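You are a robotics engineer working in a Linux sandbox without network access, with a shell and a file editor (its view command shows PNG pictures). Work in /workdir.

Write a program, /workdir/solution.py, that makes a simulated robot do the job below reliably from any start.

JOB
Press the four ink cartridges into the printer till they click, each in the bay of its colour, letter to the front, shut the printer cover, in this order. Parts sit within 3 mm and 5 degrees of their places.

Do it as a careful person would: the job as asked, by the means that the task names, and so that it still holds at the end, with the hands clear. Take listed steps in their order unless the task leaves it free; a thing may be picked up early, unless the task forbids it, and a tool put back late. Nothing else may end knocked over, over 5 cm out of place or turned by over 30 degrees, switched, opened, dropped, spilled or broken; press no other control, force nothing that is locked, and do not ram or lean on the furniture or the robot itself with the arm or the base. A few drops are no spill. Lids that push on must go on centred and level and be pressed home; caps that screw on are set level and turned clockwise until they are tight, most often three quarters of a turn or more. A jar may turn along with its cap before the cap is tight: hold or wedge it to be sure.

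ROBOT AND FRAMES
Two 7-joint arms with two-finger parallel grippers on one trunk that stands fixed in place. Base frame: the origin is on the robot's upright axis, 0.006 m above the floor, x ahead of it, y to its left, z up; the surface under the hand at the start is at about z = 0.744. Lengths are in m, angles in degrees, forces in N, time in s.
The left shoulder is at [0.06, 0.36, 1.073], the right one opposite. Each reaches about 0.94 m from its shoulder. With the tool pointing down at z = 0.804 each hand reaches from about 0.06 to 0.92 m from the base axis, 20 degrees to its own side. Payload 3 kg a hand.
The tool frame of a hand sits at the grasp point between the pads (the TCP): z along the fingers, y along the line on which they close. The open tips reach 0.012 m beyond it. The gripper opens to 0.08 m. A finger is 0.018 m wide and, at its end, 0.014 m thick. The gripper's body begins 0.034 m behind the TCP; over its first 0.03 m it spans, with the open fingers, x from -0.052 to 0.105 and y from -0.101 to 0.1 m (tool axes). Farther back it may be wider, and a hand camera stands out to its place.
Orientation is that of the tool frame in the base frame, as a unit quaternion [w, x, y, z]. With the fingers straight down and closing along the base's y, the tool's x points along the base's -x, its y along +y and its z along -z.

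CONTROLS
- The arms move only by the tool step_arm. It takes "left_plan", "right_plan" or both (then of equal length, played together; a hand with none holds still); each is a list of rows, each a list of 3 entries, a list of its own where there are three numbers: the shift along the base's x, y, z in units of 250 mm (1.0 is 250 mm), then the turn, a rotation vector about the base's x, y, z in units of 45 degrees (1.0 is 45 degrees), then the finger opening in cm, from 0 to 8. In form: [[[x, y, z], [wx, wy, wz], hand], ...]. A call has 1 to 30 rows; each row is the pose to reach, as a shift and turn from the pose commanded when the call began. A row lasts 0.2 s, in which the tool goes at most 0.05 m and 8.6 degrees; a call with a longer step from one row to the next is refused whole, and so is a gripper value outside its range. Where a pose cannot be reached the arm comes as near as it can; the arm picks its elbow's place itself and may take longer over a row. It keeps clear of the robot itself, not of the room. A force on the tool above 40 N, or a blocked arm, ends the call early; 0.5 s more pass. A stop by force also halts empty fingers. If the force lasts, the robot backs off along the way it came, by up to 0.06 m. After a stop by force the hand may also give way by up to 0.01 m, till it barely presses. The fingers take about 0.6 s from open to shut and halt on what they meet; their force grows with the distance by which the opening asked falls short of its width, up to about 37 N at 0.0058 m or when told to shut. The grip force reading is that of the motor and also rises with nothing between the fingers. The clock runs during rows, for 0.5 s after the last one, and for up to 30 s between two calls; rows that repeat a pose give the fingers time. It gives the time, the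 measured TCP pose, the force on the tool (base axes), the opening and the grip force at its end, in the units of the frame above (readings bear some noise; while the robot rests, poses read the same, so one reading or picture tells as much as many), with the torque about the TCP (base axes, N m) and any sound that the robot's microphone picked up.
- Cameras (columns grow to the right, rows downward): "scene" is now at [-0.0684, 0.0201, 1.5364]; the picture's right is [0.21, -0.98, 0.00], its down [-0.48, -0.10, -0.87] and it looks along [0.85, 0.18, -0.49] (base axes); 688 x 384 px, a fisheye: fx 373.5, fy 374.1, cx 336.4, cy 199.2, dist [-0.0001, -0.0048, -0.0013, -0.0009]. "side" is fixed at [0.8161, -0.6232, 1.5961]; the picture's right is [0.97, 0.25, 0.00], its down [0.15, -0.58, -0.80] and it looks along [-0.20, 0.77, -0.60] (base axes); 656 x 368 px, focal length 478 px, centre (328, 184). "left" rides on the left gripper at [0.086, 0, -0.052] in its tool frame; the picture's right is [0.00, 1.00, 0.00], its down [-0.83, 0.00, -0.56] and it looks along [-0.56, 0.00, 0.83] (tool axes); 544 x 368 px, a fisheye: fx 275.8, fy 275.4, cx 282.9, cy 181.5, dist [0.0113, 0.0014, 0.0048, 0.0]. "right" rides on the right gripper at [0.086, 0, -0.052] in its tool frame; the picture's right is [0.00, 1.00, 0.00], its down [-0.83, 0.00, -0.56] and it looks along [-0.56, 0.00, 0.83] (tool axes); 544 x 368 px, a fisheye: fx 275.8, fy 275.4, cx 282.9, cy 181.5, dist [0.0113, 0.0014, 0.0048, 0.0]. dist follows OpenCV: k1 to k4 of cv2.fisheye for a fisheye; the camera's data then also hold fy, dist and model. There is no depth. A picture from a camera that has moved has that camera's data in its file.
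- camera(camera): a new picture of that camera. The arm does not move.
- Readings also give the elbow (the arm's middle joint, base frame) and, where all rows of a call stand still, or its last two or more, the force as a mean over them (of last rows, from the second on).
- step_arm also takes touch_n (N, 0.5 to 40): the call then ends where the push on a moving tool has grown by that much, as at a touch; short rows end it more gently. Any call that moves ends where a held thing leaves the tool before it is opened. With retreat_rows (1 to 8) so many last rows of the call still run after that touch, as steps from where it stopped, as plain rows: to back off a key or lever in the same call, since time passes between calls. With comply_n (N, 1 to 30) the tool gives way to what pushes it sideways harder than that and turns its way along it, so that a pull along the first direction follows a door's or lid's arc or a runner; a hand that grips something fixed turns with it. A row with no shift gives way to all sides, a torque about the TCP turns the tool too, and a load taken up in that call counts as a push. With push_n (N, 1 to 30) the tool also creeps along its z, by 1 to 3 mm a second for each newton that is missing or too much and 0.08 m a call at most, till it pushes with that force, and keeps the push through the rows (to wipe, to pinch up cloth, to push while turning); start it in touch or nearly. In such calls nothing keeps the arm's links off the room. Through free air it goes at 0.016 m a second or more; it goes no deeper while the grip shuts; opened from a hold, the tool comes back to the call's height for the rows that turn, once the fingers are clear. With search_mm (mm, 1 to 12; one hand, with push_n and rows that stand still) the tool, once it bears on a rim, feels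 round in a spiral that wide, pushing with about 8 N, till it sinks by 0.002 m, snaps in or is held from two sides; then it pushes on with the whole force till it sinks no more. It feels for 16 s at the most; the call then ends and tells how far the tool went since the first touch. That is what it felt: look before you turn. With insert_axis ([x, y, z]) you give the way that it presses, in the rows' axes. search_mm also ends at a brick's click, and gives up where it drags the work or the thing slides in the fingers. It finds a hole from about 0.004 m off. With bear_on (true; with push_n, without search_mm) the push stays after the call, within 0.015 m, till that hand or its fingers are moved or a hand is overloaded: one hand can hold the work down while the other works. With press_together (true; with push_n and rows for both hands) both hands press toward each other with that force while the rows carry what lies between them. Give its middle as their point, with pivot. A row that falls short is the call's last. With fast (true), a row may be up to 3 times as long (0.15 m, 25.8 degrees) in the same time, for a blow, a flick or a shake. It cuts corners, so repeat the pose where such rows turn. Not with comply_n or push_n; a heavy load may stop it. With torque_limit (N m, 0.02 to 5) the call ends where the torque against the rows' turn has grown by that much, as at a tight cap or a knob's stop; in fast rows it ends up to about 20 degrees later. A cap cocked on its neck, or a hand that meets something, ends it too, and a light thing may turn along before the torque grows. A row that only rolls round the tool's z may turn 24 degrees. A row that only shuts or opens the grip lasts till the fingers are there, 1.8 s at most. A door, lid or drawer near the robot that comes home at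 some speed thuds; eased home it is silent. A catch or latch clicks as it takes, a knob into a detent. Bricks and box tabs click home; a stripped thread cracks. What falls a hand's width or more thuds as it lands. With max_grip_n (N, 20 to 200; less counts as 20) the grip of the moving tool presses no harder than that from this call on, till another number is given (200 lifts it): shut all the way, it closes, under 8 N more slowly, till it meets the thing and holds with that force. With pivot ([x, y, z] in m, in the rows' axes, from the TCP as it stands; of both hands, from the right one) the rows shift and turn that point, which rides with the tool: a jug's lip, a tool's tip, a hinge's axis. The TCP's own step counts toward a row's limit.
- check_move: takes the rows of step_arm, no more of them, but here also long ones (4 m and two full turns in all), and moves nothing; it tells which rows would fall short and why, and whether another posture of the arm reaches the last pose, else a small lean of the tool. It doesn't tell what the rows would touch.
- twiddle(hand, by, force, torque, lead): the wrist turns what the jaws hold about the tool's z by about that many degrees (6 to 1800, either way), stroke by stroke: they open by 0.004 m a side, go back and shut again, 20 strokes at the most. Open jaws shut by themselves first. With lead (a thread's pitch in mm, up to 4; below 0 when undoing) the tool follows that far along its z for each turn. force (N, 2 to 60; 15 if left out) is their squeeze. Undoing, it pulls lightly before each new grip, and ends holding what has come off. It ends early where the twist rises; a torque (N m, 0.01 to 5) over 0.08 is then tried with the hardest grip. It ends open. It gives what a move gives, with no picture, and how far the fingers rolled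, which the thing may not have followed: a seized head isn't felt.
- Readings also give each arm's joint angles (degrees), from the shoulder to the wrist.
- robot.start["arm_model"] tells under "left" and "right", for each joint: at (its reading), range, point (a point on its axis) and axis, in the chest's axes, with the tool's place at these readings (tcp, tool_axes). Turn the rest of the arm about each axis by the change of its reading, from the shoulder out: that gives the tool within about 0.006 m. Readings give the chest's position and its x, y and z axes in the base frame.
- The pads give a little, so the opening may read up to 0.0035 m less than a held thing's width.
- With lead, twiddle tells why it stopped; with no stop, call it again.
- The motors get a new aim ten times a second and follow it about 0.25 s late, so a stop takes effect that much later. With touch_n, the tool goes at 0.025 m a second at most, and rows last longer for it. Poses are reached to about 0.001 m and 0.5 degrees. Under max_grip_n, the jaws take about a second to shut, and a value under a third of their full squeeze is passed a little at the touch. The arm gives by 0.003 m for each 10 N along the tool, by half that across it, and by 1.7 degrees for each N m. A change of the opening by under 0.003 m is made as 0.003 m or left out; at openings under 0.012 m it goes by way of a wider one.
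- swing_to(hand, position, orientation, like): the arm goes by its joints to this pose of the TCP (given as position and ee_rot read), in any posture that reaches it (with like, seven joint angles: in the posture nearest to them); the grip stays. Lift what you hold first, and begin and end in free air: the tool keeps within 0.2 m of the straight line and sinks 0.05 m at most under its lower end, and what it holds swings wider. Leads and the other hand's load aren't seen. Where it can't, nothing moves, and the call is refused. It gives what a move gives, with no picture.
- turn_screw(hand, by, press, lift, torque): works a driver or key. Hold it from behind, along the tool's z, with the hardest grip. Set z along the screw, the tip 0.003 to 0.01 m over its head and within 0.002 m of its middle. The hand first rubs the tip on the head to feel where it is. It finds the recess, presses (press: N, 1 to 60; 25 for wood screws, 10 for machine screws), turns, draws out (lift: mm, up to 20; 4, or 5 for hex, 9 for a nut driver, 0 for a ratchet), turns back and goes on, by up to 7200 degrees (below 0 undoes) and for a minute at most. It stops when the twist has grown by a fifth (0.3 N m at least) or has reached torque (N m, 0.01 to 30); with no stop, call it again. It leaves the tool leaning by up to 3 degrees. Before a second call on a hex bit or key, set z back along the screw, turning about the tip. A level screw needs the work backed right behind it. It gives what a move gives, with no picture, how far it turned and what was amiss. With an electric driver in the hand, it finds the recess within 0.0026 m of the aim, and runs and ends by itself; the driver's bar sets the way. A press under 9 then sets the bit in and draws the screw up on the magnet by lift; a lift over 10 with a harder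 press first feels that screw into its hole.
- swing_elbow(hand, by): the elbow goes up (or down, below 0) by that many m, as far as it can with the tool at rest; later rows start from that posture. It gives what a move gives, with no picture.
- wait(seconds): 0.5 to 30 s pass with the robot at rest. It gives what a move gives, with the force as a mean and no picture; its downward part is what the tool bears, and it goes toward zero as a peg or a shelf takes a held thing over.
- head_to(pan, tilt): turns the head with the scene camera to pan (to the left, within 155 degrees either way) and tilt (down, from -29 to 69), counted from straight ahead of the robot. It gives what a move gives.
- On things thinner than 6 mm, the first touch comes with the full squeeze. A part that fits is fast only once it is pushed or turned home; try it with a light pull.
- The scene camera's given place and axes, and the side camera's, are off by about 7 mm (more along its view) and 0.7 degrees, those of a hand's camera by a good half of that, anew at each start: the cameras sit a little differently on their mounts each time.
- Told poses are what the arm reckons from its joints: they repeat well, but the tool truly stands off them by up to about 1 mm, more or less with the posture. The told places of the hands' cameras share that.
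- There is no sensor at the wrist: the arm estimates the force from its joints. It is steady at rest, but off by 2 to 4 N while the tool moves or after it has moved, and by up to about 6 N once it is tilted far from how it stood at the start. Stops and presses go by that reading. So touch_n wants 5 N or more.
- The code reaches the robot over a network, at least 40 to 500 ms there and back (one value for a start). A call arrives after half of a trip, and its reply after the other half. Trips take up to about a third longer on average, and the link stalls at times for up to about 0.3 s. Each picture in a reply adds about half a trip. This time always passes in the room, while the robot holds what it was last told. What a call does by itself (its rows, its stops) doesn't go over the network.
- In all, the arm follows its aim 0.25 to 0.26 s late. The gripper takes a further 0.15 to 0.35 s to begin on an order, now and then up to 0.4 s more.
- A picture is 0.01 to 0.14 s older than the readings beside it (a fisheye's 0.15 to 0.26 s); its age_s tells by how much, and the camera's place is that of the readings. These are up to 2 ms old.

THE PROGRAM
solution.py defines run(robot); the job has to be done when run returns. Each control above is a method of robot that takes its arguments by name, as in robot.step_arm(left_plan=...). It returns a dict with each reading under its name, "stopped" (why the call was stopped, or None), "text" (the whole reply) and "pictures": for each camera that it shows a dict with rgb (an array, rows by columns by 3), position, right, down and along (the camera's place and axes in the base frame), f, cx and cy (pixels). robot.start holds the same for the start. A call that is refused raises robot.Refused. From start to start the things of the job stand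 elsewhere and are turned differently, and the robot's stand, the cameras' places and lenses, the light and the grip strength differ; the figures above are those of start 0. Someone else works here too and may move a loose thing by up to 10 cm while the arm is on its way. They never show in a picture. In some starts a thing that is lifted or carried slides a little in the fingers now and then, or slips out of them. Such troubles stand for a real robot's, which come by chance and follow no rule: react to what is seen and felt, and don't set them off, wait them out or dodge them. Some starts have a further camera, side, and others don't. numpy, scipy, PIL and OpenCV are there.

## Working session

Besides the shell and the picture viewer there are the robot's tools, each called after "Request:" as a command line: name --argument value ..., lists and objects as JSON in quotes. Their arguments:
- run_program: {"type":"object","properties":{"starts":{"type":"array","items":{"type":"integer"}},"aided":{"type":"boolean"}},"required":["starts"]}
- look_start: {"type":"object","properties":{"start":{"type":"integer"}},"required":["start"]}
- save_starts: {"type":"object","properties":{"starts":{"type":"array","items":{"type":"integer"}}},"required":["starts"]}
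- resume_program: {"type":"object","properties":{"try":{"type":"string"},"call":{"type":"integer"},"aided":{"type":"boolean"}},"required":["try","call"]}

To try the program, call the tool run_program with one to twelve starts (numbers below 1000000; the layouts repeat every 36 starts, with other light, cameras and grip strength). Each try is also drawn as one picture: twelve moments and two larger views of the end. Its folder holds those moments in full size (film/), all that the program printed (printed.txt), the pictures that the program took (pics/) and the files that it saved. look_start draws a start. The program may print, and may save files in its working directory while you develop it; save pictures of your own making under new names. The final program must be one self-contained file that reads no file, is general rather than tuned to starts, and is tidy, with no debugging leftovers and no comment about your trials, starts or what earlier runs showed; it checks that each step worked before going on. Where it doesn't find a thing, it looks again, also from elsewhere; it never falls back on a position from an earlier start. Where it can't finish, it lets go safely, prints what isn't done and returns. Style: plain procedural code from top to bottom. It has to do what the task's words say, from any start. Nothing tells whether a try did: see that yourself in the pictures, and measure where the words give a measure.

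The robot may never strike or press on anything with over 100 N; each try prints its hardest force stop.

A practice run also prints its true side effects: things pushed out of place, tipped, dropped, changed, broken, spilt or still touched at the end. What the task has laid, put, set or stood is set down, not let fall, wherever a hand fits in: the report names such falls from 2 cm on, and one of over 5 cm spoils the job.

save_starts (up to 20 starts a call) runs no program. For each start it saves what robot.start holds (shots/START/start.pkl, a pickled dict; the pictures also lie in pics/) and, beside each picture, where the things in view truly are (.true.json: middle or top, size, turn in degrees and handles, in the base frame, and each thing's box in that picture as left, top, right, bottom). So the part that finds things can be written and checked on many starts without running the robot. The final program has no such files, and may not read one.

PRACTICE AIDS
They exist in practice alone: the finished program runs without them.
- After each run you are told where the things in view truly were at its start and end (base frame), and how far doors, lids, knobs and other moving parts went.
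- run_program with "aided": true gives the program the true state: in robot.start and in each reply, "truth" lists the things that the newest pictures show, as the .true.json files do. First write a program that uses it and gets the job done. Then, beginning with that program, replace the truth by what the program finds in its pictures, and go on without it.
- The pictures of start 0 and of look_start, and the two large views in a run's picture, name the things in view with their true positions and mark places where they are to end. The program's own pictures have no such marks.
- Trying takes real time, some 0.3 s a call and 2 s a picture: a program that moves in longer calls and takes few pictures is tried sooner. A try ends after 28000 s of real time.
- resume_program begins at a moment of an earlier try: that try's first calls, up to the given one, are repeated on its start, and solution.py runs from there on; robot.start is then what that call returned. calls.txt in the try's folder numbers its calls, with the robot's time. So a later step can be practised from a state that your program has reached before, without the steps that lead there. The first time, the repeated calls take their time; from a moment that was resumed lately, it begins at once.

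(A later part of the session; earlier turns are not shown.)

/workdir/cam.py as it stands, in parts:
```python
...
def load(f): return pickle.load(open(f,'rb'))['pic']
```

View /workdir/v/a.png

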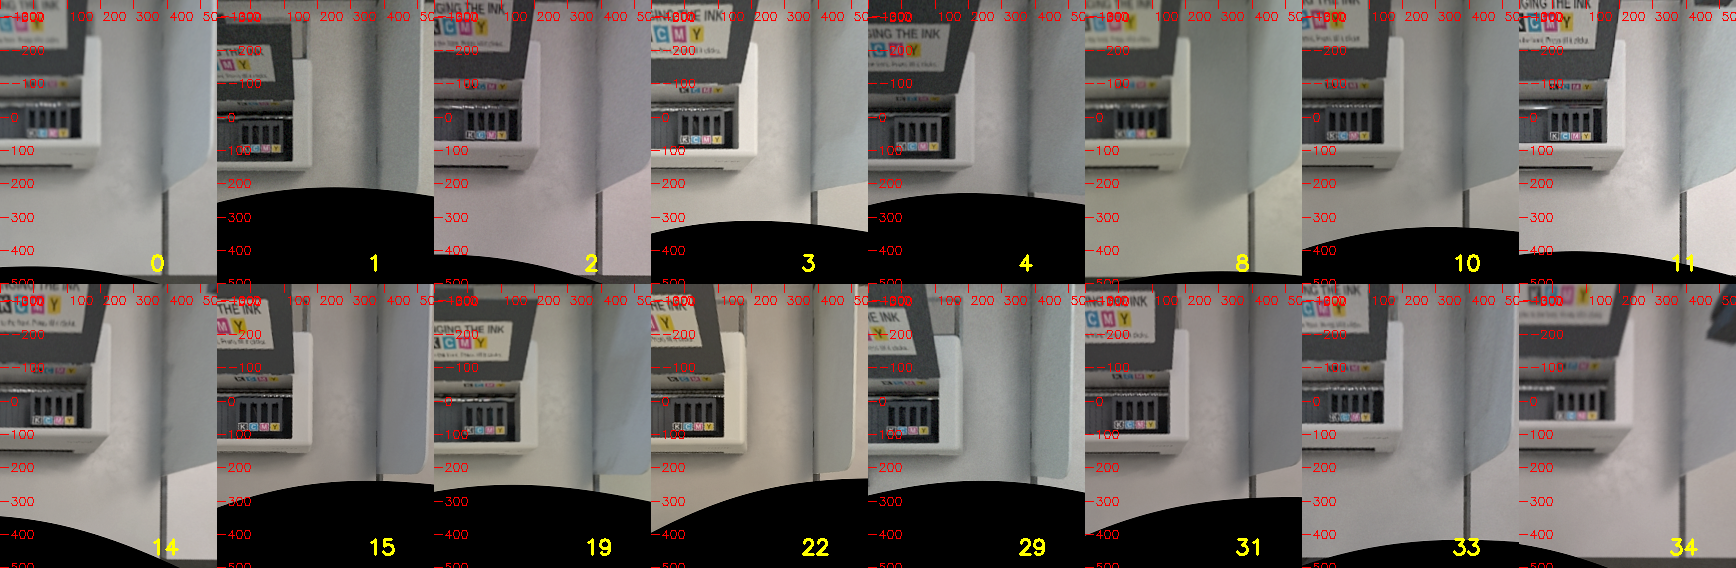

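```bash
mkdir -p /workdir/src; cd /workdir
cat > src/a_head.py <<'E'
"""Press four ink cartridges into the bays of their colours, then shut the printer cover.

Lengths are in metres and angles in degrees. A pose is a pair (position, 3x3 axes).
Printer frame: origin in the middle of the cover's hinge, x to the back, y to the left, z up.
Cartridge frame: origin in the middle of the body, axes like the printer's when it sits in its bay.
"""
import itertools

import cv2
import numpy as np
from scipy.spatial.transform import Rotation

X, Y, Z = np.eye(3)
DOWN = np.diag([-1.0, 1.0, -1.0])       # fingers down, hand camera toward the robot
SIDE = {"left": 1, "right": -1}

# The robot.
TIP = 0.012                             # finger tips beyond the TCP
LENS = np.array([0.0866, 0.0, -0.052])  # hand camera in the tool frame, as drawn
LENS_AXES = Rotation.from_euler("xyz", [-34.2, 0, 90], degrees=True).as_matrix()

# The printer.
HINGE_HEIGHT = 0.139                    # over the desk
CARRIAGE = np.array([-0.073, -0.051, -0.042])   # top of the carriage, amid the four bays
BAY_Y = {"black": 0.039, "cyan": 0.013, "magenta": -0.013, "yellow": -0.039}
LABEL_X = -0.0335                       # colour labels, from the middle of the bays
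SEATED = 0.031                          # top of a latched cartridge over the carriage
COVER_LENGTH = 0.151
COVER_HALF_WIDTH = 0.138
TAB_LENGTH = 0.166

# The cartridges.
HALF = np.array([0.0225, 0.0078, 0.028])
HOLDER_FLOOR = 0.005                    # a cartridge in the holder stands this much over the desk


class Trouble(Exception):
    """A step cannot be done."""


# ---------------------------------------------------------------- geometry

def turn(axis, degrees):
    return Rotation.from_rotvec(np.asarray(axis, float) * degrees, degrees=True).as_matrix()


def turn_vector(axes):
    return Rotation.from_matrix(axes).as_rotvec(degrees=True)


def unit(vector):
    return vector / (np.linalg.norm(vector, axis=-1, keepdims=True) + 1e-12)


def heading(vector):
    return np.degrees(np.arctan2(vector[..., 1], vector[..., 0]))


def compose(outer, inner):
    return outer[0] + outer[1] @ inner[0], outer[1] @ inner[1]


def invert(pose):
    return -pose[0] @ pose[1], pose[1].T


def shifted(pose, shift):
    return pose[0] + shift, pose[1]


def place(pose, points):
    """Points of the pose's own frame, in the outer frame."""
    return pose[0] + np.asarray(points, float) @ pose[1].T


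def local(pose, points):
    """Points of the outer frame, in the pose's own frame."""
    return (np.asarray(points, float) - pose[0]) @ pose[1]


def grid(*ranges):
    return np.array(list(itertools.product(*ranges)), float)


E
cat > src/b_arm.py <<'E'
# ---------------------------------------------------------------- the arms

def shoulder(job, hand):
    return job["chest"] + job["arms"][hand]["point"][0]


def arm_chain(job, hand, angles):
    """For rows of joint angles: the joints' points and axes, the TCP and the tool's axes."""
    arm = job["arms"][hand]
    spin = np.tile(np.eye(3), (len(angles), 1, 1))
    shift = np.tile(job["chest"], (len(angles), 1))
    points, axes = [], []
    for point, axis, change in zip(arm["point"], arm["axis"], (angles - arm["at"]).T):
        points.append(spin @ point + shift)
        axes.append(spin @ axis)
        spin = spin @ turn(np.outer(change, axis), 1)
        shift = points[-1] - spin @ point
    return np.stack(points, 1), np.stack(axes, 1), spin @ arm["tcp"] + shift, spin @ arm["tool_axes"].T


def arm_postures(job, hand, poses):
    """Elbow-up joint angles for tool poses, the joints' points, and which poses are well within reach."""
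    goal = np.array([pose[0] for pose in poses])
    goal_axes = np.array([pose[1] for pose in poses])
    bearing = heading(goal - shoulder(job, hand))
    angles = np.tile([0.0, 25.0, 0.0, 95.0, 0.0, 60.0, 0.0], (len(poses), 1))
    angles[:, 0] = -SIDE[hand] * bearing
    angles[:, 6] = SIDE[hand] * (heading(goal_axes[:, :, 1]) - 90 - bearing)
    upright = np.array([0, 0, 0.3, 0, 0.1, 0, 0])
    for step in range(30):
        points, axes, tcp, tool = arm_chain(job, hand, angles)
        miss = np.hstack([goal - tcp, 0.2 * np.radians(turn_vector(goal_axes @ tool.transpose(0, 2, 1)))])
        slopes = np.concatenate([np.cross(axes, tcp[:, None] - points), 0.2 * axes], 2)
        ease = -np.radians(angles) * upright * (step < 22)
        rest = miss - np.einsum("nj,njk->nk", ease, slopes)
        normal = slopes.transpose(0, 2, 1) @ slopes + 2e-4 * np.eye(6)
        change = np.degrees(ease + (slopes @ np.linalg.solve(normal, rest[..., None]))[..., 0])
        angles += change / np.maximum(1, np.abs(change).max(1, keepdims=True) / 20)
    angles[:, 6] = (angles[:, 6] + 225) % 360 - 225
    low, high = job["arms"][hand]["range"].T
    good = (np.linalg.norm(miss, axis=1) < 0.002) & (angles[:, 3] > 46) & (np.abs(angles[:, 2]) < 50)
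    return angles, points, good & np.all((angles > low + 8) & (angles < high - 8), 1)


def tool_pose(job, hand):
    w, x, y, z = job["reading"][hand + "_ee_rot"]
    return np.array(job["reading"][hand + "_position"]), Rotation.from_quat([x, y, z, w]).as_matrix()


def grip_width(job, hand):
    return job["reading"][hand + "_grip_width"]


def note(job, reply):
    job["reading"] = reply
    job["heard"] += str(reply.get("heard") or "")


def settle(job):
    note(job, job["robot"].wait(seconds=0.6))


def follow(job, hand, poses, **options):
    """Lead the tool through poses, one a row. Returns why it was stopped, or None."""
    for first in range(0, len(poses), 30):
        position, axes = job["aim"][hand]
        part = poses[first:first + 30]
        rows = [[((p - position) / 0.25).tolist(), (turn_vector(a @ axes.T) / 45).tolist(),
                 100 * job["opening"][hand]] for p, a in part]
        note(job, job["robot"].step_arm(**{hand + "_plan": rows}, **options))
        stopped = job["reading"]["stopped"]
        job["aim"][hand] = part[-1]
        if stopped or "push_n" in options or np.linalg.norm(tool_pose(job, hand)[0] - part[-1][0]) > 0.012:
            settle(job)
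            job["aim"][hand] = tool_pose(job, hand)
            return stopped or (None if "push_n" in options else "the arm fell short")
    return None


def straight(start, goal, speed):
    """Evenly spaced row poses along the straight way from start to goal."""
    shift, spin = goal[0] - start[0], turn_vector(goal[1] @ start[1].T)
    count = int(max(np.linalg.norm(shift) / (0.2 * speed), np.linalg.norm(spin) / 7) + 1)
    return [(start[0] + shift * k / count, turn(spin, k / count) @ start[1]) for k in range(1, count + 1)]


def move(job, hand, goal, speed=0.1, **options):
    return follow(job, hand, straight(job["aim"][hand], goal, speed), **options)


def lift(job, hand, height, speed=0.06):
    return move(job, hand, shifted(job["aim"][hand], height * Z), speed)


def trim(job, hand):
    """Nudge the tool until it reads as being where it was sent."""
    goal = job["aim"][hand]
    for _ in range(3):
        settle(job)
        position, axes = tool_pose(job, hand)
        if np.linalg.norm(position - goal[0]) < 0.0006 and np.linalg.norm(turn_vector(axes @ goal[1].T)) < 0.4:
            return
        job["aim"][hand] = position, axes
        move(job, hand, goal)


def set_fingers(job, hand, opening):
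    job["opening"][hand] = opening
    follow(job, hand, [job["aim"][hand]] * 3)


def swinging(job, hand, start, goal):
    """Row poses from start to goal that turn the hand the way round which its last joint allows."""
    ends = []
    for position, axes in (start, goal):
        pointing = -axes[:, 2]
        lean = unit(np.cross(Z, pointing)) * np.degrees(np.arccos(np.clip(pointing[2], -1, 1)))
        middle = heading(position - shoulder(job, hand)) - 45 * SIDE[hand]
        yaw = heading((turn(lean, -1) @ axes)[:, 1]) - 90
        ends.append(np.r_[position, lean, middle + (yaw - middle + 180) % 360 - 180])
    change = ends[1] - ends[0]
    count = int(max(np.linalg.norm(change[:3]) / 0.035, np.linalg.norm(change[3:]) / 6.5) + 1)
    rows = [ends[0] + change * k / count for k in range(1, count + 1)]
    return [(row[:3], turn(row[3:6], 1) @ turn(Z, row[6]) @ DOWN) for row in rows]


def new_job(robot):
    start = robot.start
    job = {"robot": robot, "reading": start, "heard": "", "chest": np.array(start["chest position"]),
           "arms": {hand: {key: np.array(value) for key, value in start["arm_model"][hand].items()} for hand in SIDE},
           "opening": {hand: 0.08 for hand in SIDE}}
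    job["aim"] = {hand: tool_pose(job, hand) for hand in SIDE}
    return job


E
cat > src/x_collect.py <<'E'
import pickle
def snap(job,hand,name):
    settle(job)
    p=job['robot'].camera(camera=hand)['pictures'][hand]
    pickle.dump({'pic':p,'pose':tool_pose(job,hand),'w':grip_width(job,hand),'hand':hand},open(name+'.pkl','wb'))
def cam_at(cam,yaw,tilt):
    R=turn(Z,yaw)@turn(Y,tilt)@DOWN
    return np.array(cam)-R@LENS,R
def go(job,hand,pose):
    a,_,ok=arm_postures(job,hand,[pose])
    if not ok[0]: print('unreachable',hand,pose[0],a); return False
    s=follow(job,hand,swinging(job,hand,job['aim'][hand],pose))
    print(hand,s,a[0].round(),job['reading'][hand+'_joint angles'])
    return True
def run(robot):
    job=new_job(robot)
    T=robot.start['truth']
    cov=[t for t in T if t['name']=='printer cover'][0]
    ca=[t for t in T if t['name']=='ink cartridge']
    ax=np.array(cov['axis']); yaw=np.degrees(np.arctan2(-ax[0],ax[1])); P=(np.array(cov['pivot']),turn(Z,yaw))
    go(job,'left',(np.array([0.38,0.45,1.15]),DOWN))
    go(job,'right',cam_at([0.58,-0.25,1.2],0,12)); snap(job,'right','survey')
    go(job,'right',(place(P,[-0.12,-0.05,0.2]),P[1]@DOWN))
    k=0
    for off,R in [([-0.085,-0.05,0.10],np.eye(3)),([-0.085,-0.05,0.025],np.eye(3)),([-0.13,-0.1,0.1],turn(X,25)),([-0.13,0.0,0.1],turn(X,-25)),([-0.14,-0.05,0.08],turn(Y,25)),([-0.16,-0.05,0.1],turn(Z,80)),([-0.16,-0.05,0.1],turn(Z,-70))]:
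        if go(job,'right',(place(P,off),P[1]@R@DOWN)): snap(job,'right',f'p{k}')
        k+=1
    go(job,'right',cam_at(place(P,[-0.36,0.0,0.2]),yaw,30)); snap(job,'right','front')
    go(job,'right',(np.array([0.38,-0.45,1.15]),DOWN))
    k=0
    for off,yw,tl in [([-0.33,0.42,0.2],-10,22),([-0.33,0.22,0.2],0,22),([-0.17,0.3,0.2],0,15)]:
        if go(job,'left',cam_at(place(P,off),yaw+yw,tl)): snap(job,'left',f's{k}')
        k+=1
    tray=[t for t in ca if t['centre'][2]-(P[0][2]-0.139)>0.031]
    loose=[t for t in ca if t not in tray]
    k=0
    for t in [min(tray,key=lambda t:t['centre'][1])]+loose:
        c=np.array(t['centre']); b=heading(c-shoulder(job,'left'))
        for yw in (b,b-60):
            for fw in (0.0,0.03,0.06):
                pose=(np.r_[c[:2],P[0][2]+0.02]-turn(Z,b)@X*fw,turn(Z,yw)@DOWN)
                if local(P,pose[0])[0]>-0.06: continue
                if go(job,'left',pose): snap(job,'left',f'c{k}'); break
            k+=1
    go(job,'left',(job['aim']['left'][0]+0.1*Z-0.05*X,job['aim']['left'][1]))
E
cat src/a_head.py src/b_arm.py src/x_collect.py > solution.py
cat > t2.py <<'E'
import pickle,time
exec(open('solution.py').read())
class R: start=pickle.load(open('shots/0/start.pkl','rb'))
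job=new_job(R)
for h in SIDE:
    t=time.time(); print(arm_postures(job,h,[job['aim'][h]])[0].round(1),R.start[h+'_joint angles'],time.time()-t)
print(arm_postures(job,'right',[(np.array([0.6072,0.1812,0.847]),turn(Z,200)@DOWN),(np.array([0.6687,-0.1656,0.943]),turn(Z,4.5)@turn(Y,30)@DOWN),(np.array([0.7034,-0.223,0.983]),turn(Z,4.5)@turn(X,25)@DOWN)])[0].round())
E
python3 t2.py
```

```text
[[ 16.2 -13.4   0.  103.1  -0.   90.3  16.1]] [8.0, -13.5, 7.0, 103.1, 1.6, 90.4, 14.8] 0.006606578826904297
[[ 13.3 -15.3   0.  100.2  -0.   95.1  13.3]] [6.2, -15.4, 5.8, 100.2, 1.5, 95.1, 12.0] 0.005467653274536133
[[  45.   57.   -0.   64.   -0.   59. -155.]
 [  15.   44.    1.   70.    5.   96.   11.]
 [   3.   24.    4.  101.   28.   58.  -13.]]
```

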